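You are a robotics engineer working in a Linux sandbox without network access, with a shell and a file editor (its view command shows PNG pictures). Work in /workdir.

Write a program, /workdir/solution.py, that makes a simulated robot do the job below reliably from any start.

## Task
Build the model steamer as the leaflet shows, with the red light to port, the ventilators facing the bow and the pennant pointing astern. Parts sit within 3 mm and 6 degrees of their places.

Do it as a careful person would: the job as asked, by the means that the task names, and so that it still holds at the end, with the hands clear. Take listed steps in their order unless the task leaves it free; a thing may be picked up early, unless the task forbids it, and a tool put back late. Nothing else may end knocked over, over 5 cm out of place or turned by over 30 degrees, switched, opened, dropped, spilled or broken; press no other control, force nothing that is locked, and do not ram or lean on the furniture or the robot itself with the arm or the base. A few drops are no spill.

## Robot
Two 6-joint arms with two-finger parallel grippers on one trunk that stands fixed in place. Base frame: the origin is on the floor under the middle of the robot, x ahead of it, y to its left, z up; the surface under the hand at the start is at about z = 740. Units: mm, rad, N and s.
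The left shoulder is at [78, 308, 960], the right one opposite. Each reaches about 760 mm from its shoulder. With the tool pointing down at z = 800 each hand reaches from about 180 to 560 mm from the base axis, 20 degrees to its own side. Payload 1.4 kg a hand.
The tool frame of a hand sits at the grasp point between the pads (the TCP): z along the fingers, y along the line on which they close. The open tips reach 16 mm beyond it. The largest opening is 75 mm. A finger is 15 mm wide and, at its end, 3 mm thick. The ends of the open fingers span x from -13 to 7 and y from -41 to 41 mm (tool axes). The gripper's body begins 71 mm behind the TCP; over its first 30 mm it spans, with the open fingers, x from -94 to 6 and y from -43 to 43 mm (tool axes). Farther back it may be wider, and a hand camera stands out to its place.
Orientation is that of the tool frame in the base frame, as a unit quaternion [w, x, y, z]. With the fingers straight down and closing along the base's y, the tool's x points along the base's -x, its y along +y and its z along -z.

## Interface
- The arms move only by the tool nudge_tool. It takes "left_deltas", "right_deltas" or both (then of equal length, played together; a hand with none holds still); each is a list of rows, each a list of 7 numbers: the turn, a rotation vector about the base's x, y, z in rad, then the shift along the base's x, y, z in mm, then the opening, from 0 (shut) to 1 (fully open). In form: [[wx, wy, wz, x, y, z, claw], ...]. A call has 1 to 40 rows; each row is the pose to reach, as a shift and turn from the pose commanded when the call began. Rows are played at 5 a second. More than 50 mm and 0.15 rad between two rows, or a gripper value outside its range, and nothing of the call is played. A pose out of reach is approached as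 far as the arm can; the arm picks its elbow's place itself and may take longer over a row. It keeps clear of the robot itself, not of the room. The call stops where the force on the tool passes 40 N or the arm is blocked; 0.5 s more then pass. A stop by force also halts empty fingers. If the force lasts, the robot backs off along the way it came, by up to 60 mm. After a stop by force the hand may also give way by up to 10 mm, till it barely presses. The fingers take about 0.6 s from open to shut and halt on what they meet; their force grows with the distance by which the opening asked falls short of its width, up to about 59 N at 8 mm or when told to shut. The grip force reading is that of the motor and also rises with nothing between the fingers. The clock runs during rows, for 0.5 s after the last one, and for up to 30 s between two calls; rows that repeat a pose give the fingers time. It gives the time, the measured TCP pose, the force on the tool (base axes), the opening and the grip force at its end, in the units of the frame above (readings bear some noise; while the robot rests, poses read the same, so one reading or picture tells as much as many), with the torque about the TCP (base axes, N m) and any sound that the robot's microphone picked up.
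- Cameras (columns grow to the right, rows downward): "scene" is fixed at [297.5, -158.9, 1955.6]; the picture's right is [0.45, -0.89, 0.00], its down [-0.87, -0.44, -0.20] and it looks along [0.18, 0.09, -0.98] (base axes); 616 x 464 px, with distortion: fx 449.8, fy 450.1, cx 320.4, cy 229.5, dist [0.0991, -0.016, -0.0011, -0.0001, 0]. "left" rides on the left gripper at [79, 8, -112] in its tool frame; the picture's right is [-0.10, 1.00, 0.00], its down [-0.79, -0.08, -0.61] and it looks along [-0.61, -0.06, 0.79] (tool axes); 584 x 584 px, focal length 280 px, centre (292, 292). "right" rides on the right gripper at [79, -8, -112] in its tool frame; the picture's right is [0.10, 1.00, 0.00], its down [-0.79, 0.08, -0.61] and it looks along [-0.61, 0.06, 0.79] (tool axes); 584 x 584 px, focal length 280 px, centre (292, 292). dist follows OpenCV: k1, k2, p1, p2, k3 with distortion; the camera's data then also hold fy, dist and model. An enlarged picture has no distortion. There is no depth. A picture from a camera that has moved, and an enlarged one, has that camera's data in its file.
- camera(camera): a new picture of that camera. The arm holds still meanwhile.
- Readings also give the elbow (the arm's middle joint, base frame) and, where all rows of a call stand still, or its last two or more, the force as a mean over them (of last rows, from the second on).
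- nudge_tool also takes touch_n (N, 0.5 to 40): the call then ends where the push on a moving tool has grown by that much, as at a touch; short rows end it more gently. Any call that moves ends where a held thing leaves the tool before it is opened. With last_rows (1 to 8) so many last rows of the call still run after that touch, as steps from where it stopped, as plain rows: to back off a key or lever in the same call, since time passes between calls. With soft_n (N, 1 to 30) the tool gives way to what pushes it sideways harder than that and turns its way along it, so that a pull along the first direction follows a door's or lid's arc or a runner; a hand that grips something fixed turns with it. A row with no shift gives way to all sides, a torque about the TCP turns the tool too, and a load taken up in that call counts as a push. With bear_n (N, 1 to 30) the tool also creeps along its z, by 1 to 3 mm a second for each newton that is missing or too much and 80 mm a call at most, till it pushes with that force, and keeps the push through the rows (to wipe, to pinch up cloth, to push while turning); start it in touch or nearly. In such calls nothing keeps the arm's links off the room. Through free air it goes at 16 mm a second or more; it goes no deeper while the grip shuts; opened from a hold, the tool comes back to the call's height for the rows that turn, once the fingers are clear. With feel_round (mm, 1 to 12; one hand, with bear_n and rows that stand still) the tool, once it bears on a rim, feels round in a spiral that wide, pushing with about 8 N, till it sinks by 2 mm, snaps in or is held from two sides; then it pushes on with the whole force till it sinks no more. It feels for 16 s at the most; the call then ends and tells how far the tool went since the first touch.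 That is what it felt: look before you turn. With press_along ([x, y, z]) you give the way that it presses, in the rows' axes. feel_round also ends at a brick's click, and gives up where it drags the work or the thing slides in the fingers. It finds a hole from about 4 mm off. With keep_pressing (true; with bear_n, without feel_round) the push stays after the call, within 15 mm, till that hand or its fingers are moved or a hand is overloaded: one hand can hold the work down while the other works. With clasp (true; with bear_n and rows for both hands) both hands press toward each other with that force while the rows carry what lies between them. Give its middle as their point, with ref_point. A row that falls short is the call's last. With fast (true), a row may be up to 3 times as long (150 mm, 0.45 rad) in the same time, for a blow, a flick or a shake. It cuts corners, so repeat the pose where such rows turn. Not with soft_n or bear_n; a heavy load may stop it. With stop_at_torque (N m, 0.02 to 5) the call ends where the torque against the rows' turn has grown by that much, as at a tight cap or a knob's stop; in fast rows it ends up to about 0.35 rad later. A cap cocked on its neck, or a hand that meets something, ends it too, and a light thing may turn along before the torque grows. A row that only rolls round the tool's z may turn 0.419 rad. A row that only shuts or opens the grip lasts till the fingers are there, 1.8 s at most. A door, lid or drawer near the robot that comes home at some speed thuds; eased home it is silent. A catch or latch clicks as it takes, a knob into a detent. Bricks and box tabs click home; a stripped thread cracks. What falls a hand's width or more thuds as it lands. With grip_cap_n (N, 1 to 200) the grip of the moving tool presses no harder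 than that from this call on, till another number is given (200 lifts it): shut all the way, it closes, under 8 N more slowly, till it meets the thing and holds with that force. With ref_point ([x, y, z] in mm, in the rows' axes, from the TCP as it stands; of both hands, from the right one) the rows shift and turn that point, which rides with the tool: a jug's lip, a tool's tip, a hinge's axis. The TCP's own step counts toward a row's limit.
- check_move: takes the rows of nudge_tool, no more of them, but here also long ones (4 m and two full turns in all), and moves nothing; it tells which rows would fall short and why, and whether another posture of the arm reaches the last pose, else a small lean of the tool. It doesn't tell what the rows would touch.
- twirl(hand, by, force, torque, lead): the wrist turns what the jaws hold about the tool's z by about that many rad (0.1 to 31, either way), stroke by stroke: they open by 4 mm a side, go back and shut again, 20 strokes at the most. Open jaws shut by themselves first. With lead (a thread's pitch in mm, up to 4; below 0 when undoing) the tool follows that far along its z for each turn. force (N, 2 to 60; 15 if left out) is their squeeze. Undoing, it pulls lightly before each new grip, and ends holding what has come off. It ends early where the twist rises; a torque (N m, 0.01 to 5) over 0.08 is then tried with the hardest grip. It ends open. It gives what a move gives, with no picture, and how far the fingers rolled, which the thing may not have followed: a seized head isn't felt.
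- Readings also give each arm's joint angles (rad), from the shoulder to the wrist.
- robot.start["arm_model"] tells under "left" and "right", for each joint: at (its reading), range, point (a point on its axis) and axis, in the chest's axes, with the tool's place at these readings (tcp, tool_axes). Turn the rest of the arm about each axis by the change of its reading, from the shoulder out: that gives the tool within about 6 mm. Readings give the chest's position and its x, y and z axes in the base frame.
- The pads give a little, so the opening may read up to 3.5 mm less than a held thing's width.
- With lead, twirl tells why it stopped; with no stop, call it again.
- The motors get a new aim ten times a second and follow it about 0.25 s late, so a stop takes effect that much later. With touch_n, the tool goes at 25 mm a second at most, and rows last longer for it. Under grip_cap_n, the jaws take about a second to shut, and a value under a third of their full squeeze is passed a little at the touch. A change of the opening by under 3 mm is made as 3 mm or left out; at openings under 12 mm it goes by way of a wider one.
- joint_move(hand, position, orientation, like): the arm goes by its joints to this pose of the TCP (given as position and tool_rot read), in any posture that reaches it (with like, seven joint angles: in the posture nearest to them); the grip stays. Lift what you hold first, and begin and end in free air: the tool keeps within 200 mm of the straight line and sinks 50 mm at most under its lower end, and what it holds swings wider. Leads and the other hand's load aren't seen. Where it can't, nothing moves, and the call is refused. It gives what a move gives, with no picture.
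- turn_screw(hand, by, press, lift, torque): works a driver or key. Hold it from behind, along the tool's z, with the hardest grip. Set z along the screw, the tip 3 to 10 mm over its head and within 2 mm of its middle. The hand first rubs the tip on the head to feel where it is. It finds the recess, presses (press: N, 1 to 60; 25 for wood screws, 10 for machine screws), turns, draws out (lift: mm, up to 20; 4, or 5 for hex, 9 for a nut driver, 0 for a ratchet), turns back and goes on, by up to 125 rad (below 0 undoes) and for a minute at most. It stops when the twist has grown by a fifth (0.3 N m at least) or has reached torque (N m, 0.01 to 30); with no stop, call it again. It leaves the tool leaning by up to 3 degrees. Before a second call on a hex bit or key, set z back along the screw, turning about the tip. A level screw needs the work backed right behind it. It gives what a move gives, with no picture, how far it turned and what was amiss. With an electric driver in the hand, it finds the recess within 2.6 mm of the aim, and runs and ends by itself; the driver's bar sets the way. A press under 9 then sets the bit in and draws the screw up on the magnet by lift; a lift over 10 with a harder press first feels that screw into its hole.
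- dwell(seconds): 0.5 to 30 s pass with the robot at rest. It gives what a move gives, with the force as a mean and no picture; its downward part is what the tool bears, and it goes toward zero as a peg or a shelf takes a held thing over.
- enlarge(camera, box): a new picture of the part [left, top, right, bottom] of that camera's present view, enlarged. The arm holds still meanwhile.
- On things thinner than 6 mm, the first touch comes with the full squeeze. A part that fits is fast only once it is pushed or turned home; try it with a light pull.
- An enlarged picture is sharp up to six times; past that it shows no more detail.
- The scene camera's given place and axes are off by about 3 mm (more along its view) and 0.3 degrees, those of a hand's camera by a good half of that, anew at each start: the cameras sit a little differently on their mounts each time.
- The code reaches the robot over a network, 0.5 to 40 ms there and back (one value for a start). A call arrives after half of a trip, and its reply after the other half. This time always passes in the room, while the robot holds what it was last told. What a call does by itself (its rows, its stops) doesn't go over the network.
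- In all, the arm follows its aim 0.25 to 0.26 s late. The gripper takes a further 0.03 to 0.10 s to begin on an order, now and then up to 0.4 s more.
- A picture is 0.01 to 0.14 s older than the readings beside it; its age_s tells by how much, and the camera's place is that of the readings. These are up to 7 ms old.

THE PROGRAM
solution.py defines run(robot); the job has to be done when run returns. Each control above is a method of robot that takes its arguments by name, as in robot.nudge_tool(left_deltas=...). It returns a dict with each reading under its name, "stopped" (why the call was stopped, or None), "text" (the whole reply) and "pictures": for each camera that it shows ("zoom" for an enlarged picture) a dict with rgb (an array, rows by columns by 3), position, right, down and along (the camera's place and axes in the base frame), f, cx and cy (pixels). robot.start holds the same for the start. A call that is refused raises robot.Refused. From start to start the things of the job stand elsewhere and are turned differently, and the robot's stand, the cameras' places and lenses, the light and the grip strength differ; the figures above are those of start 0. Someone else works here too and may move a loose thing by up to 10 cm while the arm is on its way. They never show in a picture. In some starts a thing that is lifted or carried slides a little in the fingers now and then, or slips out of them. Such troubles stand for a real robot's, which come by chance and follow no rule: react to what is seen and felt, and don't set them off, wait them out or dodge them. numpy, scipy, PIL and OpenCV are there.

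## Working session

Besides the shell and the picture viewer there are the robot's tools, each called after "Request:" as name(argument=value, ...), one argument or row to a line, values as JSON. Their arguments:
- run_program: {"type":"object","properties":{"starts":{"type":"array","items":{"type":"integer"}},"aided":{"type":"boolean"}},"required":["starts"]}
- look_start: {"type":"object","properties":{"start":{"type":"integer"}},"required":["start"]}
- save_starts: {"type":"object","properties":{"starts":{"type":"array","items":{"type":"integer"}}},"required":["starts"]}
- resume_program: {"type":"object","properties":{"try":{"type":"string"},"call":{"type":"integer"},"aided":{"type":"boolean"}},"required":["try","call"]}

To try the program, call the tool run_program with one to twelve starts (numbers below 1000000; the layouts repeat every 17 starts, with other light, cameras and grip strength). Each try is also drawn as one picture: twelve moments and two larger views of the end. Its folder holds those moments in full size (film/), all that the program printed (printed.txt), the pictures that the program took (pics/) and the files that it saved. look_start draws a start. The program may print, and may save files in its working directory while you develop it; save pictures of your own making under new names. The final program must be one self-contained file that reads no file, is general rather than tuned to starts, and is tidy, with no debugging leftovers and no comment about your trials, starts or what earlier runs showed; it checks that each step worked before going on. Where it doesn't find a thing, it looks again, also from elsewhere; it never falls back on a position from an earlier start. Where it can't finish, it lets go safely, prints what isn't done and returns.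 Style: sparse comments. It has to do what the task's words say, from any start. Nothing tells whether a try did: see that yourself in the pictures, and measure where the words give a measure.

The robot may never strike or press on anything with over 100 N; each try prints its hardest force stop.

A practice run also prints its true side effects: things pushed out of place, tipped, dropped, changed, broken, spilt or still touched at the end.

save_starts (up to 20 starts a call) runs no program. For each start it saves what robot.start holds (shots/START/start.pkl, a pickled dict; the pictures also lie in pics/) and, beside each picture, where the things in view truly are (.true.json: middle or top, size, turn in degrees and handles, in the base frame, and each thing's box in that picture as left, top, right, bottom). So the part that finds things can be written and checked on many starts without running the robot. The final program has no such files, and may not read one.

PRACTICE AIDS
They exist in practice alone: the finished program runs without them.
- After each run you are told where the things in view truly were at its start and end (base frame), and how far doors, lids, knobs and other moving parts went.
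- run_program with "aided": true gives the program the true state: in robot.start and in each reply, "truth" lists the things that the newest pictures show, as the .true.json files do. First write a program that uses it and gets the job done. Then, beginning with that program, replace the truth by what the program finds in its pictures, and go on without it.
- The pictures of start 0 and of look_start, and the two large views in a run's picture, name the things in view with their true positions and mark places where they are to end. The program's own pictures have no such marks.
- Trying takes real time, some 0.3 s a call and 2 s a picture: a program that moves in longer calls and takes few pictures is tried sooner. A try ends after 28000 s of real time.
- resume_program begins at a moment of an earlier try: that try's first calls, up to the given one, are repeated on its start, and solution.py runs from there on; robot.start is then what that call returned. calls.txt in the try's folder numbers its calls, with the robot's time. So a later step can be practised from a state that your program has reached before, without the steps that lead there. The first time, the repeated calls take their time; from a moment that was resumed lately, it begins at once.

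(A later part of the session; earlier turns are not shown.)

Request:
run_program(
  starts=[127,131,119,126,135,129],
)

```text
start 127: the program ran to its end; ended at 1653 s after 948 calls; force stops 0; side effects: none; picture: runs/029_start127/film.png
truly, at the start (base frame, mm): long saloon middle [410.0, 305.0, 764.0], turned -90.0 degrees; boat deck middle [490.0, -260.0, 768.0], turned -90.0 degrees; wheelhouse middle [480.0, 398.0, 769.0], turned -167.0 degrees; stern cabin middle [495.0, 285.0, 761.0], turned -90.0 degrees; funnel middle [596.0, 463.0, 774.0], turned 28.0 degrees; brass binnacle middle [727.0, 329.0, 747.0], turned 164.0 degrees; capstan middle [541.0, 206.0, 759.0], turned 54.0 degrees; red side light middle [350.0, -185.0, 746.0], turned 91.0 degrees; cowl ventilator middle [618.0, -233.0, 772.0], turned -25.0 degrees; lifeboat middle [366.0, -49.0, 761.0], turned -26.0 degrees; hatch cover middle [393.0, -142.0, 758.0], turned 105.0 degrees; green side light middle [588.0, -443.0, 749.0], turned 101.0 degrees; cowl ventilator middle [581.0, -341.0, 772.0], turned 118.0 degrees; lifeboat middle [489.0, -120.0, 761.0], turned -114.0 degrees; hatch cover middle [401.0, 25.0, 758.0], turned -132.0 degrees; foremast middle [390.0, -210.0, 826.0], turned -90.0 degrees
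truly, at the end (base frame, mm): long saloon middle [630.0, 25.0, 849.0], turned -90.0 degrees; boat deck middle [630.0, 25.0, 881.0], turned -90.0 degrees; wheelhouse middle [630.0, -37.0, 887.0], turned -90.0 degrees; stern cabin middle [630.0, 198.0, 846.0], turned -90.0 degrees; funnel middle [630.0, 11.0, 917.0], turned 31.0 degrees; brass binnacle middle [630.0, -37.0, 908.0], turned -82.0 degrees; capstan middle [630.0, -158.0, 844.0], turned -28.0 degrees; cowl ventilator middle [592.0, 3.0, 890.0], turned -93.0 degrees; lifeboat middle [592.0, 73.0, 879.0], turned -90.0 degrees; hatch cover middle [630.0, 138.0, 843.0], turned 90.0 degrees; green side light middle [589.0, -46.0, 877.0], turned 72.0 degrees; cowl ventilator middle [668.0, 3.0, 890.0], turned -93.0 degrees; lifeboat middle [668.0, 73.0, 879.0], turned -90.0 degrees; hatch cover middle [630.0, -88.0, 843.0], turned -90.0 degrees; foremast middle [630.0, -125.0, 889.0], turned -21.0 degrees; mainmast middle [630.0, 168.0, 885.0], turned -78.0 degrees
The steamer is built.
calls 948 pics 477 t 1652.5 cpu 480 MB 425

start 131: the program ran to its end; ended at 1836 s after 1086 calls; force stops 0; side effects: none; picture: runs/029_start131/film.png
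truly, at the start (base frame, mm): long saloon middle [410.0, 305.0, 764.0], turned -90.0 degrees; boat deck middle [490.0, -260.0, 768.0], turned -90.0 degrees; wheelhouse middle [553.0, 376.0, 769.0], turned 59.0 degrees; stern cabin middle [414.0, 186.0, 761.0], turned -66.0 degrees; funnel middle [601.0, 437.0, 753.0], turned 5.0 degrees; brass binnacle middle [558.0, 218.0, 760.0], turned 171.0 degrees; capstan middle [635.0, 287.0, 759.0], turned 45.0 degrees; red side light middle [415.0, -162.0, 759.0], turned -28.0 degrees; cowl ventilator middle [645.0, -292.0, 772.0], turned -51.0 degrees; lifeboat middle [442.0, 89.0, 761.0], turned -115.0 degrees; hatch cover middle [361.0, -93.0, 757.0], turned 165.0 degrees; green side light middle [520.0, -447.0, 749.0], turned 76.0 degrees; cowl ventilator middle [587.0, -315.0, 772.0], turned -180.0 degrees; lifeboat middle [502.0, -99.0, 761.0], turned 87.0 degrees; hatch cover middle [380.0, 111.0, 758.0], turned 89.0 degrees; foremast middle [390.0, -210.0, 826.0], turned -90.0 degrees
truly, at the end (base frame, mm): long saloon middle [631.0, 25.0, 849.0], turned 90.0 degrees; boat deck middle [630.0, 25.0, 881.0], turned -91.0 degrees; wheelhouse middle [630.0, -38.0, 887.0], turned -91.0 degrees; stern cabin middle [631.0, 198.0, 846.0], turned -90.0 degrees; funnel middle [630.0, 11.0, 917.0], turned -101.0 degrees; brass binnacle middle [630.0, -38.0, 908.0], turned -19.0 degrees; capstan middle [630.0, -158.0, 844.0], turned 87.0 degrees; red side light middle [671.0, -47.0, 877.0], turned 72.0 degrees; cowl ventilator middle [592.0, 3.0, 890.0], turned -93.0 degrees; lifeboat middle [669.0, 71.0, 879.0], turned 89.0 degrees; hatch cover middle [630.0, -88.0, 843.0], turned 90.0 degrees; green side light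 middle [589.0, -47.0, 877.0], turned 18.0 degrees; cowl ventilator middle [668.0, 2.0, 890.0], turned -92.0 degrees; lifeboat middle [593.0, 72.0, 879.0], turned 89.0 degrees; hatch cover middle [631.0, 138.0, 843.0], turned 90.0 degrees; foremast middle [630.0, -125.0, 889.0], turned 29.0 degrees
The steamer is built.
calls 1086 pics 537 t 1836.1 cpu 507 MB 427

start 119: the program ran to its end; ended at 1334 s after 858 calls; force stops 0; side effects: none; picture: runs/029_start119/film.png
truly, at the start (base frame, mm): long saloon middle [384.0, 247.0, 764.0], turned 47.0 degrees; boat deck middle [440.0, -360.0, 768.0], turned -90.0 degrees; wheelhouse middle [539.0, 388.0, 759.0], turned 3.0 degrees; stern cabin middle [466.0, 117.0, 761.0], turned 74.0 degrees; funnel middle [626.0, 358.0, 774.0], turned -105.0 degrees; brass binnacle middle [561.0, 220.0, 760.0], turned 176.0 degrees; capstan middle [641.0, 214.0, 759.0], turned 83.0 degrees; red side light middle [640.0, -380.0, 759.0], turned -72.0 degrees; cowl ventilator middle [534.0, -374.0, 772.0], turned -53.0 degrees; lifeboat middle [396.0, 19.0, 761.0], turned -101.0 degrees; hatch cover middle [353.0, 111.0, 758.0], turned 10.0 degrees; green side light middle [545.0, -484.0, 749.0], turned 107.0 degrees; cowl ventilator middle [531.0, -442.0, 772.0], turned 147.0 degrees; lifeboat middle [408.0, -158.0, 761.0], turned -180.0 degrees; hatch cover middle [368.0, -57.0, 758.0], turned -83.0 degrees; foremast middle [340.0, -310.0, 826.0], turned -90.0 degrees
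truly, at the end (base frame, mm): long saloon middle [580.0, -75.0, 849.0], turned 90.0 degrees; boat deck middle [580.0, -75.0, 881.0], turned -91.0 degrees; wheelhouse middle [579.0, -138.0, 887.0], turned -92.0 degrees; stern cabin middle [581.0, 98.0, 846.0], turned 90.0 degrees; funnel middle [580.0, -89.0, 917.0], turned -167.0 degrees; brass binnacle middle [579.0, -138.0, 908.0], turned 130.0 degrees; capstan middle [580.0, -258.0, 844.0], turned 56.0 degrees; red side light middle [621.0, -148.0, 877.0], turned -49.0 degrees; cowl ventilator middle [542.0, -97.0, 890.0], turned -91.0 degrees; lifeboat middle [619.0, -29.0, 879.0], turned -91.0 degrees; hatch cover middle [580.0, -188.0, 843.0], turned -90.0 degrees; green side light middle [538.0, -147.0, 877.0], turned 177.0 degrees; cowl ventilator middle [618.0, -98.0, 890.0], turned -92.0 degrees; lifeboat middle [543.0, -27.0, 879.0], turned 89.0 degrees; hatch cover middle [580.0, 38.0, 843.0], turned -90.0 degrees; foremast middle [580.0, -225.0, 889.0], turned 78.0 degrees
The steamer is built.
calls 858 pics 451 t 1334.1 cpu 329 MB 422

start 126: the program ran to its end; ended at 1489 s after 942 calls; force stops 0; side effects: none; picture: runs/029_start126/film.png
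truly, at the start (base frame, mm): long saloon middle [360.0, 205.0, 764.0], turned -90.0 degrees; boat deck middle [440.0, -360.0, 768.0], turned -90.0 degrees; wheelhouse middle [561.0, 315.0, 765.0], turned -60.0 degrees; stern cabin middle [365.0, 47.0, 761.0], turned 155.0 degrees; funnel middle [447.0, 368.0, 774.0], turned -19.0 degrees; brass binnacle middle [469.0, 113.0, 760.0], turned -38.0 degrees; capstan middle [426.0, 138.0, 759.0], turned -103.0 degrees; red side light middle [661.0, -383.0, 746.0], turned 92.0 degrees; cowl ventilator middle [588.0, -350.0, 772.0], turned -87.0 degrees; lifeboat middle [363.0, -239.0, 761.0], turned 4.0 degrees; hatch cover middle [452.0, -228.0, 758.0], turned 121.0 degrees; green side light middle [495.0, -545.0, 749.0], turned 53.0 degrees; cowl ventilator middle [537.0, -415.0, 772.0], turned -180.0 degrees; lifeboat middle [339.0, -161.0, 761.0], turned 157.0 degrees; hatch cover middle [451.0, -135.0, 758.0], turned -75.0 degrees; foremast middle [340.0, -310.0, 826.0], turned -90.0 degrees
truly, at the end (base frame, mm): long saloon middle [580.0, -75.0, 849.0], turned -90.0 degrees; boat deck middle [580.0, -75.0, 881.0], turned -91.0 degrees; wheelhouse middle [580.0, -138.0, 887.0], turned 89.0 degrees; stern cabin middle [581.0, 98.0, 846.0], turned -91.0 degrees; funnel middle [580.0, -89.0, 917.0], turned 100.0 degrees; brass binnacle middle [580.0, -138.0, 908.0], turned -55.0 degrees; capstan middle [580.0, -258.0, 844.0], turned 162.0 degrees; red side light middle [620.0, -147.0, 877.0], turned 93.0 degrees; cowl ventilator middle [618.0, -98.0, 890.0], turned -93.0 degrees; lifeboat middle [543.0, -28.0, 879.0], turned 90.0 degrees; hatch cover middle [580.0, -188.0, 843.0], turned -90.0 degrees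; green side light middle [539.0, -147.0, 877.0], turned 131.0 degrees; cowl ventilator middle [542.0, -97.0, 890.0], turned -91.0 degrees; lifeboat middle [619.0, -29.0, 879.0], turned -90.0 degrees; hatch cover middle [580.0, 38.0, 843.0], turned -90.0 degrees; foremast middle [580.0, -225.0, 889.0], turned 58.0 degrees
The steamer is built.
calls 942 pics 508 t 1488.8 cpu 379 MB 423

start 135: the program ran to its end; ended at 1335 s after 824 calls; force stops 0; side effects: none; picture: runs/029_start135/film.png
truly, at the start (base frame, mm): long saloon middle [310.0, 155.0, 764.0], turned -90.0 degrees; boat deck middle [390.0, -410.0, 768.0], turned -90.0 degrees; wheelhouse middle [621.0, 186.0, 764.0], turned -38.0 degrees; stern cabin middle [379.0, 132.0, 761.0], turned 165.0 degrees; funnel middle [628.0, 311.0, 774.0], turned -1.0 degrees; capstan middle [475.0, 145.0, 759.0], turned -90.0 degrees; red side light middle [562.0, -376.0, 759.0], turned -48.0 degrees; cowl ventilator middle [487.0, -405.0, 772.0], turned 180.0 degrees; lifeboat middle [433.0, -186.0, 761.0], turned 91.0 degrees; hatch cover middle [287.0, -23.0, 758.0], turned 61.0 degrees; green side light middle [648.0, -445.0, 749.0], turned 110.0 degrees; cowl ventilator middle [475.0, -439.0, 772.0], turned 131.0 degrees; lifeboat middle [407.0, 73.0, 761.0], turned -163.0 degrees; hatch cover middle [330.0, -116.0, 758.0], turned -82.0 degrees; foremast middle [290.0, -360.0, 826.0], turned -90.0 degrees; mainmast middle [290.0, -410.0, 822.0], turned -90.0 degrees
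truly, at the end (base frame, mm): long saloon middle [530.0, -125.0, 849.0], turned -90.0 degrees; boat deck middle [530.0, -125.0, 881.0], turned -90.0 degrees; wheelhouse middle [530.0, -188.0, 887.0], turned -89.0 degrees; stern cabin middle [530.0, 48.0, 846.0], turned -91.0 degrees; funnel middle [530.0, -139.0, 917.0], turned -42.0 degrees; brass binnacle middle [530.0, -188.0, 908.0], turned 103.0 degrees; capstan middle [530.0, -308.0, 844.0], turned -178.0 degrees; red side light middle [571.0, -197.0, 877.0], turned -93.0 degrees; cowl ventilator middle [568.0, -147.0, 890.0], turned -91.0 degrees; lifeboat middle [568.0, -78.0, 879.0], turned 90.0 degrees; hatch cover middle [530.0, -238.0, 843.0], turned -90.0 degrees; green side light middle [489.0, -197.0, 877.0], turned 129.0 degrees; cowl ventilator middle [492.0, -148.0, 890.0], turned -91.0 degrees; lifeboat middle [491.0, -78.0, 879.0], turned -90.0 degrees; hatch cover middle [530.0, -12.0, 843.0], turned -90.0 degrees; foremast middle [530.0, -275.0, 889.0], turned 163.0 degrees
The steamer is built.
calls 824 pics 437 t 1334.7 cpu 337 MB 427

start 129: the program ran to its end; ended at 1242 s after 771 calls; force stops 0; side effects: none; picture: runs/029_start129/film.png
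truly, at the start (base frame, mm): long saloon middle [360.0, 305.0, 764.0], turned -90.0 degrees; boat deck middle [440.0, -260.0, 768.0], turned -90.0 degrees; wheelhouse middle [632.0, 343.0, 769.0], turned 73.0 degrees; stern cabin middle [370.0, 185.0, 761.0], turned 104.0 degrees; funnel middle [716.0, 369.0, 774.0], turned -59.0 degrees; brass binnacle middle [396.0, 84.0, 760.0], turned -22.0 degrees; capstan middle [448.0, 203.0, 759.0], turned 176.0 degrees; red side light middle [487.0, -34.0, 759.0], turned 121.0 degrees; cowl ventilator middle [430.0, -369.0, 762.0], turned -111.0 degrees; lifeboat middle [348.0, -14.0, 761.0], turned -162.0 degrees; hatch cover middle [436.0, -83.0, 758.0], turned 164.0 degrees; green side light middle [542.0, -439.0, 749.0], turned -119.0 degrees; cowl ventilator middle [574.0, -263.0, 772.0], turned -129.0 degrees; lifeboat middle [304.0, 118.0, 749.0], turned 90.0 degrees; hatch cover middle [332.0, -80.0, 758.0], turned -61.0 degrees; foremast middle [340.0, -210.0, 826.0], turned -90.0 degrees
truly, at the end (base frame, mm): long saloon middle [580.0, 25.0, 849.0], turned -90.0 degrees; boat deck middle [580.0, 25.0, 881.0], turned -90.0 degrees; wheelhouse middle [581.0, -38.0, 887.0], turned 90.0 degrees; stern cabin middle [580.0, 198.0, 846.0], turned 90.0 degrees; funnel middle [580.0, 11.0, 917.0], turned -77.0 degrees; brass binnacle middle [581.0, -38.0, 908.0], turned -76.0 degrees; capstan middle [580.0, -158.0, 844.0], turned 82.0 degrees; red side light middle [621.0, -46.0, 877.0], turned 101.0 degrees; cowl ventilator middle [618.0, 3.0, 890.0], turned -92.0 degrees; lifeboat middle [618.0, 73.0, 879.0], turned -90.0 degrees; hatch cover middle [580.0, -88.0, 843.0], turned 90.0 degrees; green side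 light middle [540.0, -47.0, 877.0], turned 180.0 degrees; cowl ventilator middle [542.0, 2.0, 890.0], turned -91.0 degrees; lifeboat middle [542.0, 72.0, 879.0], turned -90.0 degrees; hatch cover middle [580.0, 138.0, 843.0], turned -90.0 degrees; foremast middle [580.0, -125.0, 889.0], turned -12.0 degrees
The steamer is built.
calls 771 pics 419 t 1241.7 cpu 326 MB 424
```

```bash
cd /workdir && ls -d */ | head -50 && cat nf.py | head -40
```

```text
bench/
pics/
runs/
shots/
src/
src_ctx10/
src_ctx11/
src_ctx12/
src_ctx13/
src_ctx14/
src_ctx3/
src_ctx4/
src_ctx5/
src_ctx6/
src_ctx7/
src_ctx8/
src_ctx9/
start0/
v/
views/
"notes, without the lines of steps that went smoothly; nf.py RUNDIR [FROM TO]"
import sys,re
L=[l.rstrip() for l in open(f'runs/{sys.argv[1]}/notes.txt')]
a,b=(int(sys.argv[2]),int(sys.argv[3])) if len(sys.argv)>2 else (-1,99)
groups=[[]];cur=-1;ids=[-1]
for l in L:
    m=re.match(r'STEP (\d+)',l)
    if m and int(m[1])!=cur: cur=int(m[1]);groups.append([]);ids.append(cur)
    groups[-1].append(re.sub(r'\s+',' ',re.sub(r'np.float64\(([^)]*)\)',r'\1',l)).replace('[ ','[').replace('. ',' ').replace('.]',']').replace('truth-belief','T-B'))
ok=[]
for k,g in zip(ids,groups):
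    if not a<=k<=b: continue
    t='\n'.join(g)
    if k>=0 and not re.search('TROUBLE|False|NOT|peck [2-9]|NO PLAN|STOP|Error|INSPECT|missing',t) and 'seated' in t and t.count('slid')<2:
        ok.append(f"{k}:{t.count(' pick ')}/{t.count('peck')}"+' '.join(l[:70] for l in g if 'T-B placed' in l));continue
    if ok: print('ok',*ok);ok=[]
    last=[]
    for l in g:
        if l in last[-3:]: continue
        last.append(l);print(l[:125].replace('nudge_tool stopped in ','').replace('the commanded pose is now',''))
if ok: print('ok',*ok)
```

```bash
cd /workdir && for n in 127 131 119; do echo "== $n"; python3 nf.py 029_start$n | cut -c1-170 | head -70; done
```

```text
== 127
ship [623.69 25.4 750 ] -90.3 0.66
fingers left 0.84 [-2.27 -0.36 1.88]
fingers right 0.74 [-0.37 0.79 0.77]
survey: missing []
ok 0:2/1 1:1/1 2:2/1 3:1/1
STEP 4 n 209 pick lifeboat l w20 t47>47 ln32 e83/49 fr18/8 c24
 held? 0.2 336
TROUBLE 221 the lifeboat sticks, or cannot be made out in the fingers
STEP 4 n 221 pick lifeboat l w20 t34>34 ln-32 e79/45 fr20/7 c26
 held? 0.32 348
TROUBLE 236 the lifeboat sticks, or cannot be made out in the fingers
STEP 4 n 236 pick lifeboat l w20 t56>55 ln32 e83/53 fr12/6 c27
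STEP 4 n 246 hold lifeboat l w19 t54>54 ln29 e48/48 fr8/8 c10
 peck 0 n2 lead 7 land [-0.4 0.6] rot [-0.1 -0.7 0.4] h 13 -> [-0.4 1 1.3]
 in drop 2 h 1.3 seen [0.4 -0.1 -0 0.2 0.7 0.7]
 seated lifeboat sup 0.77 n 290 v2 [0.1 -0 -0.3 0.2 0 0.4]
ok 5:1/2 6:2/2 7:1/1 8:2/1 9:1/1 10:3/1 11:1/1 12:2/1 13:1/1 14:1/1
STEP 15 n 698 pick foremast r w14 t42>42 ln0 e119/67 fr13/20 c4
STEP 15 n 708 hold foremast r w12 t43>43 ln-1 e68/68 fr20/20 c1
 slid [0.26 -0.05 0.08 2.57 -0.53 -3.97]
STEP 15 n 713 hold foremast r w12 t42>42 ln-1 e66/66 fr20/20 c1
 lost? 0.5 1 0.5
 slid [-0.06 0.37 1.05 -2.62 1.25 3.63]
STEP 15 n 717 hold foremast r w12 t43>43 ln-1 e69/69 fr20/20 c1
 slid [0.55 -0.92 -0.27 2.34 -0.54 4.23]
STEP 15 n 721 hold foremast r w12 t42>42 ln-1 e66/66 fr20/20 c1
 lost? 0.49 1 0.5
 slid [-0.67 0.7 -0.47 4.5 -0.04 -3.02]
STEP 15 n 725 hold foremast r w12 t43>43 ln-1 e66/66 fr20/20 c1
 lost? 0.5 1 0.5
 slid [0.42 -0.72 0.73 -2.81 0.43 5.49]
STEP 15 n 729 hold foremast r w12 t42>42 ln-1 e66/66 fr20/20 c1
 lost? 0.49 3 0.5
 peck 0 n1 lead 22 land [-0.2 0 ] rot [-0.1 -0.4 0.4] h 31 -> [-0.7 0.3 13.4]
 in drop 0.0 h -1.8 seen [-0 -0.9 -1.2 1.3 0.3 -0.1]
 seated foremast sup 0.66 n 377 v2 [-0.2 -0.4 0.7 0.3 -0.5 -0 ]
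STEP 16 n 750 pick mainmast l w10 t48>48 ln0 e59/73 fr20/20 c4
STEP 16 n 761 hold mainmast l w10 t48>48 ln-0 e72/72 fr11/11 c1
 peck 0 n2 lead 22 land [-0.1 0.2] rot [0.2 -0.3 -1 ] h 30 -> [2.8 -0.8 21.7]
 peck 1 n3 lead 22 land [1.1 -0 ] rot [-0.2 0.3 0.3] h 29 -> [4 -0.2 21.7]
 peck 2 n2 lead 22 land [-0.2 0.2] rot [-0.1 0.8 -0 ] h 31 -> [-1.3 -0 12.9]
 in drop 0.0 h -0.2 seen [0.1 -0.2 -0 -0.8 0.6 0.2]
 seated mainmast sup 0.72 n 350 v2 [0.1 -0.5 0.1 0.1 -0.4 5.5]
 NOT home
STEP 16 n 791 pick mainmast l w10 t42>42 ln0 e70/70 fr20/20 c2
 seated mainmast sup 0.67 n 348 v2 [-0 -0.2 -0.9 -0.1 -0.2 -0 ]
 from above [329.8 -240 -0.02] lean 2 yaw -0 802
ok 17:2/2 18:1/1
== 131
ship [627.96 24.47 750 ] -89.9 0.69
fingers left 0.82 [-0.28 0.34 -1.31]
fingers right 0.74 [2.57 1.85 -3.65]
survey: missing []
ok 0:2/1 1:1/1 2:2/1 3:1/1
STEP 4 n 223 pick lifeboat l w20 t56>55 ln32 e94/47 fr18/6 c28
 STOP 229 row 1 (left hand): the held thing left the tool;  the measured one
TROUBLE 229 the arm stopped short: stopped in row 1 (left hand): the held thing left the tool;  the 
STEP 4 n 229 pick lifeboat l w20 t55>55 ln32 e92/47 fr19/6 c31
 changed [-0.01 -0.01 4.33 16.77 -4.28 -0.02]
STEP 4 n 234 pick lifeboat l w20 t55>55 ln32 e88/47 fr19/6 c32
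 STOP 240 row 1 (left hand): the held thing left the tool;  the measured one
TROUBLE 240 the arm stopped short: stopped in row 1 (left hand): the held thing left the tool;  the 
STEP 4 n 240 pick lifeboat l w20 t47>47 ln32 e125/42 fr12/4 c33
STEP 4 n 251 hold lifeboat l w19 t47>44 ln26 e122/109 fr0/12 c38 ->[-225 -225 0]t0
STEP 4 n 259 pick lifeboat l w20 t36>36 ln-32 e95/39 fr10/4 c34
STEP 4 n 268 hold lifeboat l w20 t37>31 ln-25 e94/82 fr0/19 c43 ->[105 -165 0]t0
 slid [0.73 4.14 -0.71 1.05 -0.25 0.14]
STEP 4 n 271 hold lifeboat l w19 t28>28 ln-25 e81/81 fr19/19 c0 ->[105 -165 0]t0
STEP 4 n 278 pick lifeboat l w20 t55>55 ln32 e90/47 fr16/6 c36
STEP 4 n 288 hold lifeboat l w20 t54>54 ln30 e42/42 fr4/4 c16
 peck 0 n1 lead 7 land [-0.1 0.3] rot [1.2 -1.4 -0.1] h 16 -> [0.4 -1.2 0.3]
 in drop 2 h 0.3 seen [-0.3 -0.6 -0.2 0.1 -0.3 0.6]
 seated lifeboat sup 0.76 n 281 v2 [0.1 -0.1 0.3 0 -0.2 0.4]
ok 5:3/1 6:2/1 7:1/1 8:2/1 9:1/2 10:2/1 11:2/1
STEP 12 n 621 pick hatch cover l w35 t40>42 ln-6 e109/68 fr17/3 c11
STEP 12 n 631 hold hatch cover l w34 t40>40 ln-0 e104/86 fr0/10 c20 ->[30 -180 0]t0
 STOP 632 row 9 (left hand): the held thing left the tool;  the measured one
TROUBLE 632 the arm stopped short: stopped in row 9 (left hand): the held thing left the tool;  the 
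STEP 12 n 633 pick hatch cover l w35 t36>36 ln-6 e135/54 fr12/4 c14
STEP 12 n 645 hold hatch cover l w35 t37>37 ln-8 e56/56 fr4/4 c8
 lost? 0.5 5 0.5
 peck 0 n3 lead 6.6 land [0.1 -0.3] rot [0.1 -0.8 -0.4] h 15 -> [-0.3 0 0.6]
 in drop 0.0 h 0.6 seen [-1.6 -0.2 0.2 -0 -0.3 1.7]
 seated hatch cover sup 0.81 n 340 v2 [0 0.4 -0.1 0 0.6 0.2]
look_around: missing []
ok 13:1/1 14:1/1
STEP 15 n 738 pick foremast r w14 t42>42 ln0 e136/71 fr12/20 c3
 refit False 0.46 328
TROUBLE 741 the foremast is not where it was
look_around: missing []
STEP 15 n 750 pick foremast r w10 t54>54 ln0 e128/62 fr20/20 c5
STEP 15 n 762 hold foremast r w9 t53>53 ln-0 e60/60 fr20/20 c10
 peck 0 n6 lead 22 land [-0 0.1] rot [1 -0.5 0.5] h 27 -> [1.7 4.7 22.5]
 peck 1 n6 lead 22 land [0.8 -0.4] rot [1.6 -1.3 0.9] h 28 -> [0.7 -1.1 8.8]
 in drop 0.0 h 0.5 seen [0.9 0.1 -0.1 -0.1 -0.6 0.1]
 seated foremast sup 0.66 n 344 v2 [0.1 0.2 -0.5 -0.2 -0.5 0.1]
ok 16:1/1
STEP 17 n 834 pick flagstaff r w6 t14>15 ln6 e115/83 fr20/20 c17 ->[230 -240 0]t6
STEP 17 n 846 hold flagstaff r w6 t16>16 ln6 e82/82 fr20/20 c0 ->[230 -240 0]t6
 peck 0 n1 lead 20 land [0 -0.2] rot [0.4 -1 -0.5] h 28 -> [-1.6 -1.8 8.8]
 in drop 0.0 h -0.4 seen [0.4 -0.2 0.1 -0.2 -0.7 -0 ]
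 from above [230.45 -243.01 0.41] lean 16 yaw 120 867
STEP 17 n 868 pick flagstaff l w6 t49>60 ln0 e74/101 fr8/4 c12
STEP 17 n 878 hold flagstaff l w6 t59>59 ln-3 e100/100 fr7/7 c10
STEP 17 n 888 hold flagstaff l w6 t64>64 ln1 e105/105 fr7/7 c11
 peck 0 n2 lead 22 land [0.3 -0.2] rot [-0.1 0 -0.4] h 28 -> [-0.1 -0.2 20.1]
 peck 1 n2 lead 22 land [-0.1 0.2] rot [-0.2 -0 -0.4] h 28 -> [-0.5 0.8 15.7]
 in drop 0.0 h 6.5 seen [0.2 0.2 -0.1 -1 0.1 6 ]
 from above [-208.06 -0.97 62.28] lean 4 yaw 158 914
 seated flagstaff sup 0.60 n 295 v2 [-1.6 0.7 -19.3 -0.3 -0.1 0.4]
 NOT home
STEP 17 n 916 pick flagstaff l w6 t60>60 ln0 e99/101 fr7/4 c14
 seated flagstaff sup 0.67 n 437 v2 [-1.7 1.2 -22.6 -0.2 -0.2 0 ]
STEP 17 n 929 hold flagstaff l w6 t59>59 ln-0 e100/100 fr4/4 c7
 peck 0 n1 lead 22 land [-0.5 -0.3] rot [-0.3 -0.4 0.1] h 29 -> [-0.1 -0.4 13.3]
 in drop 0.0 h 0.2 seen [0 0.2 -0.3 -1.1 0.1 0.1]
 from above [-208.21 0.03 62.63] lean 0 yaw -174 948
 seated flagstaff sup 0.74 n 322 v2 [-0.6 -0.5 5.8 -0.1 0.2 0 ]
 NOT home
== 119
ship [580.84 -75.17 750 ] -90.2 0.75
fingers left 0.84 [-1.39 -1.85 2.18]
fingers right 0.82 [-1.21 1.15 -2.24]
survey: missing []
STEP 0 n 45 pick saloon r w59 t49>49 ln-12 e72/59 fr13/20 c10
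STEP 0 n 56 hold saloon r w60 t50>50 ln-14 e66/66 fr13/13 c3
 STOP 57 row 7 (right hand): the held thing left the tool;  the measured one
TROUBLE 57 the arm stopped short: stopped in row 7 (right hand): the held thing left the tool;  the 
look_around: missing []
STEP 0 n 67 pick saloon r w59 t43>49 ln-12 e59/59 fr20/20 c10
 changed [8.67 -0.55 2.14 6.31 -3.48 -15.78]
STEP 0 n 71 pick saloon r w59 t43>43 ln-12 e64/57 fr14/20 c10
STEP 0 n 82 hold saloon r w60 t44>44 ln-14 e64/64 fr11/11 c4
 peck 0 n4 lead 39.5 land [0.4 0.4] rot [0.4 -0.5 -0.1] h 48 -> [0.4 -0.4 26.5]
 in drop 0.0 h 20.9 seen [0.6 0.6 -0.2 0.1 -0.1 20.6]
 seated saloon sup 0.61 n 402 v2 [0.1 0.1 -0.4 0.2 0 -0.1]
ok 1:1/1 2:2/1 3:1/1 4:1/1 5:1/1 6:1/1 7:1/1 8:1/1 9:1/1
STEP 10 n 398 pick binnacle l w15 t11>12 ln0 e65/74 fr13/12 c7 ->[30 -255 0]t0
 refit False 0.01 222
TROUBLE 402 the binnacle is not where it was
look_around: missing []
STEP 10 n 410 pick binnacle r w15 t48>48 ln0 e40/78 fr9/12 c5
STEP 10 n 421 hold binnacle r w14 t48>48 ln2 e80/80 fr12/12 c2
 peck 0 n4 lead 8 land [-0.8 -0.3] rot [0.2 0.6 1.5] h 16 -> [0.6 -0.4 0.1]
 in drop 0.0 h 0.1 seen [-1.1 0.6 1.2 -0.3 0 0.3]
 seated binnacle sup 0.79 n 204 v2 [-0.4 -0.3 -0.7 -0.5 0.2 0.4]
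ok 11:2/1 12:1/1 13:1/1 14:1/1 15:1/1 16:1/1
STEP 17 n 658 pick flagstaff r w6 t8>10 ln6 e110/102 fr20/20 c20 ->[230 -240 0]t6
STEP 17 n 668 hold flagstaff r w5 t10>10 ln6 e102/102 fr20/20 c0 ->[230 -240 0]t6
 peck 0 n3 lead 20 land [0.6 -0 ] rot [-0.2 -1.4 0.4] h 28 -> [-1.2 -1.4 8.2]
 in drop 0.0 h -0.5 seen [0.5 -0.3 1.3 2.8 1 -0 ]
 from above [229.8 -240.6 -0 ] lean 7 yaw 123 690
STEP 17 n 691 pick flagstaff l w6 t53>60 ln0 e63/113 fr11/4 c12
STEP 17 n 704 hold flagstaff l w5 t59>59 ln0 e112/112 fr4/4 c7
 peck 0 n1 lead 22 land [0.5 -0.1] rot [-0.7 -0.2 -0.4] h 31 -> [2.7 -0.8 21.5]
 peck 1 n1 lead 22 land [-0.2 -0.1] rot [-0.6 0.6 -0.2] h 26 -> [-1 -0.4 12.8]
 in drop 0.0 h 0.1 seen [0 -0.5 -0.7 0.3 0.3 -0 ]
 from above [-208.18 0.02 62.57] lean 0 yaw 175 727
 seated flagstaff sup 0.92 n 308 v2 [-0.1 0.2 -5 -0 0.3 -0 ]
 NOT home
STEP 17 n 729 pick flagstaff l w6 t60>60 ln0 e114/113 fr4/4 c17
 seated flagstaff sup 0.93 n 449 v2 [-0.2 0.1 -5 -0 0.2 -0.1]
STEP 17 n 743 hold flagstaff l w6 t60>60 ln0 e113/113 fr2/2 c11
 peck 0 n2 lead 22 land [-0.1 0.1] rot [-0.9 0.2 0.5] h 30 -> [-0.3 0.2 13.7]
 in drop 0.0 h -0.5 seen [0.1 -0.8 -0.1 0.4 0.2 0 ]
 from above [-208.2 0.02 62.56] lean 1 yaw 180 763
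 seated flagstaff sup 0.91 n 318 v2 [-0.3 0.1 0.1 0.1 0.3 -0.4]
ok 18:2/1
```

```bash
cd /workdir && for n in 126 135 129; do echo "== $n"; python3 nf.py 029_start$n | cut -c1-170 | head -70; done; ls runs/029_start127 runs/029_start127/film
```

```text
== 126
ship [572.57 -82.29 750 ] -89.8 0.72
fingers left 0.78 [-2.35 -1.02 3.79]
fingers right 0.75 [-0.74 2.22 0.18]
survey: missing ['lamp']
ok 0:1/1 1:1/1 2:2/1 3:2/1
STEP 4 n 206 pick lifeboat r w20 t39>39 ln-32 e100/58 fr20/6 c22
STEP 4 n 215 hold lifeboat r w19 t36>36 ln-28 e49/49 fr8/8 c7
 peck 0 n1 lead 7 land [0.4 -0.4] rot [0.7 -0.2 0.5] h 13 -> [3.6 1.1 5.4]
 peck 1 n1 lead 7 land [0.4 1 ] rot [0.8 0.5 0.6] h 14 -> [3.8 2.2 6.5]
 peck 2 n1 lead 7 land [-0.7 -0.4] rot [0.5 0.3 0.7] h 17 -> [1 -0.4 0.3]
 lost? 0.27 6 0.72
 in drop 2 h 0.3 seen [0.5 0.3 0.5 0.4 -0.4 0.1]
 lost? 0.37 20 0.69
 seated lifeboat sup 0.59 n 291 v2 [0.1 -0.1 0.9 0.2 0.3 0.3]
ok 5:1/1 6:1/1 7:1/1 8:2/1 9:1/2 10:1/1 11:1/1 12:2/1 13:1/1 14:1/2 15:1/1 16:1/1
STEP 17 n 648 pick flagstaff r w6 t10>12 ln6 e120/121 fr20/20 c19 ->[230 -240 0]t6
STEP 17 n 659 hold flagstaff r w6 t12>12 ln6 e121/121 fr20/20 c0 ->[230 -240 0]t6
 peck 0 n2 lead 20 land [-0.2 0 ] rot [-0.1 -0.8 -0.2] h 28 -> [-2.4 -0.1 9.8]
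 in drop 0.0 h -0.4 seen [-0.1 -0.6 -0.6 1.2 -0.1 -0.2]
 from above [229.95 -240.92 0.12] lean 8 yaw 119 680
STEP 17 n 681 pick flagstaff l w6 t53>60 ln0 e58/110 fr11/4 c12
STEP 17 n 692 hold flagstaff l w6 t59>59 ln1 e109/109 fr4/4 c7
 peck 0 n1 lead 22 land [0.4 0.2] rot [-0.3 -0.3 0 ] h 31 -> [0.5 0.4 20.1]
 peck 1 n2 lead 22 land [-0.1 0.4] rot [-0.1 -0.2 -0 ] h 29 -> [-0.6 -0 12.5]
 in drop 0.0 h -0.2 seen [-0.4 -0.1 -0.4 -0 -0.2 -0.3]
 from above [-208.11 0.43 62.58] lean 0 yaw 174 716
 seated flagstaff sup 0.85 n 310 v2 [-0.4 0.2 -5.8 -0 0.3 -0.1]
 NOT home
STEP 17 n 718 pick flagstaff l w6 t66>66 ln0 e117/115 fr8/4 c16
 seated flagstaff sup 0.69 n 455 v2 [-0.5 0.1 -5.8 -0 0.3 -0 ]
STEP 17 n 731 hold flagstaff l w6 t68>68 ln-0 e116/116 fr4/4 c9
 peck 0 n1 lead 22 land [-0.5 0.1] rot [-0.1 -0.4 0 ] h 29 -> [-0.6 -0.1 14.2]
 in drop 0.0 h 0.3 seen [-0.5 -0.1 -1 0.1 0 -0.2]
 from above [-208.08 0.12 62.59] lean 1 yaw 175 750
 seated flagstaff sup 0.84 n 312 v2 [-0.6 0.1 -5.2 -0 0.2 -0.1]
 NOT home
STEP 17 n 752 pick flagstaff l w6 t66>66 ln0 e116/115 fr8/4 c16
 seated flagstaff sup 0.66 n 454 v2 [-0.8 0 -5.3 0.1 0.3 -0 ]
STEP 17 n 766 hold flagstaff l w6 t67>67 ln-0 e116/116 fr4/4 c9
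 peck 0 n1 lead 22 land [-0.4 0.2] rot [-1 -0.3 -0.2] h 29 -> [-0.7 -0.4 11.4]
 in drop 0.0 h 0.0 seen [0.8 -1 -7.5 0.6 0.7 0.1]
 from above [-208.19 0.18 62.62] lean 0 yaw 179 785
 seated flagstaff sup 0.81 n 317 v2 [-0.3 0 -1.3 0.1 0.3 -0.1]
survey: missing []
ok 18:2/1
== 135
ship [528.18 -117.1 750 ] -89.9 0.76
fingers left 0.8 [2.01 0.03 0.68]
fingers right 0.76 [-2.79 0.92 0.25]
survey: missing []
ok 0:1/1 1:1/1 2:3/1 3:2/1 4:1/1 5:1/1 6:2/1 7:2/1 8:1/1 9:1/1 10:2/1 11:1/1 12:1/1 13:1/1 14:1/1 15:1/1 16:1/1 17:2/2 18:2/1
== 129
ship [585.07 14.11 750 ] -90.1 0.71
fingers left 0.83 [0.95 -0.02 0.96]
fingers right 0.79 [1.75 1.79 -2 ]
survey: missing []
ok 0:1/1 1:1/1 2:1/1 3:1/1 4:1/1 5:1/1 6:1/1 7:1/1 8:1/1 9:1/1 10:1/1 11:1/1
STEP 12 n 404 pick hatch cover l w34 t30>30 ln0 e57/67 fr16/3 c8
 refit False 0.01 469
TROUBLE 407 the hatch cover is not where it was
STEP 12 n 407 pick hatch cover l w47 t42>42 ln6 e119/51 fr12/17 c9
STEP 12 n 416 hold hatch cover l w46 t45>45 ln9 e59/59 fr12/12 c3
 slid [-0.22 -3.59 -0.03 -1.02 0.09 -0.17]
STEP 12 n 421 hold hatch cover l w46 t41>41 ln9 e58/58 fr10/10 c4
 peck 0 n1 lead 6.6 land [-0.3 -0.6] rot [0.3 -0.2 0.1] h 14 -> [1.5 -1.9 7.5]
 peck 1 n1 lead 6.6 land [-0.4 0.5] rot [0.7 0.3 0.2] h 13 -> [-0.1 -1.2 4.2]
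 peck 2 n2 lead 6.6 land [0.4 0.8] rot [0.8 0.7 0.6] h 18 -> [1.8 -1 7.2]
 peck 3 n3 lead 6.6 land [0.5 -1.4] rot [-0.7 -0.7 -0.6] h 13 -> [0.5 -0.4 3.3]
 in drop 0.0 h 1.1 seen [0.1 -0.4 0 0.5 -0.6 1.7]
 seated hatch cover sup 0.76 n 429 v2 [0.7 0 -0.2 -0.1 0.1 0.4]
look_around: missing []
ok 13:2/1 14:1/1 15:1/2 16:1/2 17:2/2 18:1/1
runs/029_start127:
calls.txt
film
film.png
log.pkl
notes.txt
pics
printed.txt
solution.py

runs/029_start127/film:
00_0s.png
01_37s.png
02_123s.png
03_187s.png
04_268s.png
05_377s.png
06_579s.png
07_799s.png
08_994s.png
09_1167s.png
10_1457s.png
11_1653s.png
```

```bash
cd /workdir && python3 nf.py 029_start131 17 18 | cut -c1-170 | tail -22; cat runs/029_start131/printed.txt | tail -5
```

```text
 in drop 0.0 h 6.5 seen [0.2 0.2 -0.1 -1 0.1 6 ]
 from above [-208.06 -0.97 62.28] lean 4 yaw 158 914
 seated flagstaff sup 0.60 n 295 v2 [-1.6 0.7 -19.3 -0.3 -0.1 0.4]
 NOT home
STEP 17 n 916 pick flagstaff l w6 t60>60 ln0 e99/101 fr7/4 c14
 seated flagstaff sup 0.67 n 437 v2 [-1.7 1.2 -22.6 -0.2 -0.2 0 ]
STEP 17 n 929 hold flagstaff l w6 t59>59 ln-0 e100/100 fr4/4 c7
 peck 0 n1 lead 22 land [-0.5 -0.3] rot [-0.3 -0.4 0.1] h 29 -> [-0.1 -0.4 13.3]
 in drop 0.0 h 0.2 seen [0 0.2 -0.3 -1.1 0.1 0.1]
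 from above [-208.21 0.03 62.63] lean 0 yaw -174 948
 seated flagstaff sup 0.74 n 322 v2 [-0.6 -0.5 5.8 -0.1 0.2 0 ]
 NOT home
STEP 17 n 950 pick flagstaff l w6 t73>72 ln0 e112/111 fr8/8 c15
 seated flagstaff sup 0.63 n 458 v2 [-0.6 -0.3 4.3 -0.2 0.1 0 ]
STEP 17 n 962 hold flagstaff l w6 t69>69 ln-0 e110/110 fr8/8 c6
 slid [-18.03 9.56 -5.27 2.09 0.44 -6.45]
STEP 17 n 966 hold flagstaff l w6 t79>79 ln-0 e109/109 fr8/8 c8
 peck 0 n1 lead 22 land [0.3 -0.3] rot [-0.2 -0.8 -0.5] h 29 -> [-0.1 0.3 12.5]
 in drop 0.0 h 0.2 seen [-0 -0.7 -0.2 0.4 0.4 0 ]
 from above [-208.8 -0.47 62.06] lean 3 yaw -176 985
 seated flagstaff sup 0.65 n 316 v2 [-0.1 -0 -0.7 -0.2 0.4 0.1]
ok 18:2/1
The steamer is built.
calls 1086 pics 537 t 1836.1 cpu 507 MB 427
```

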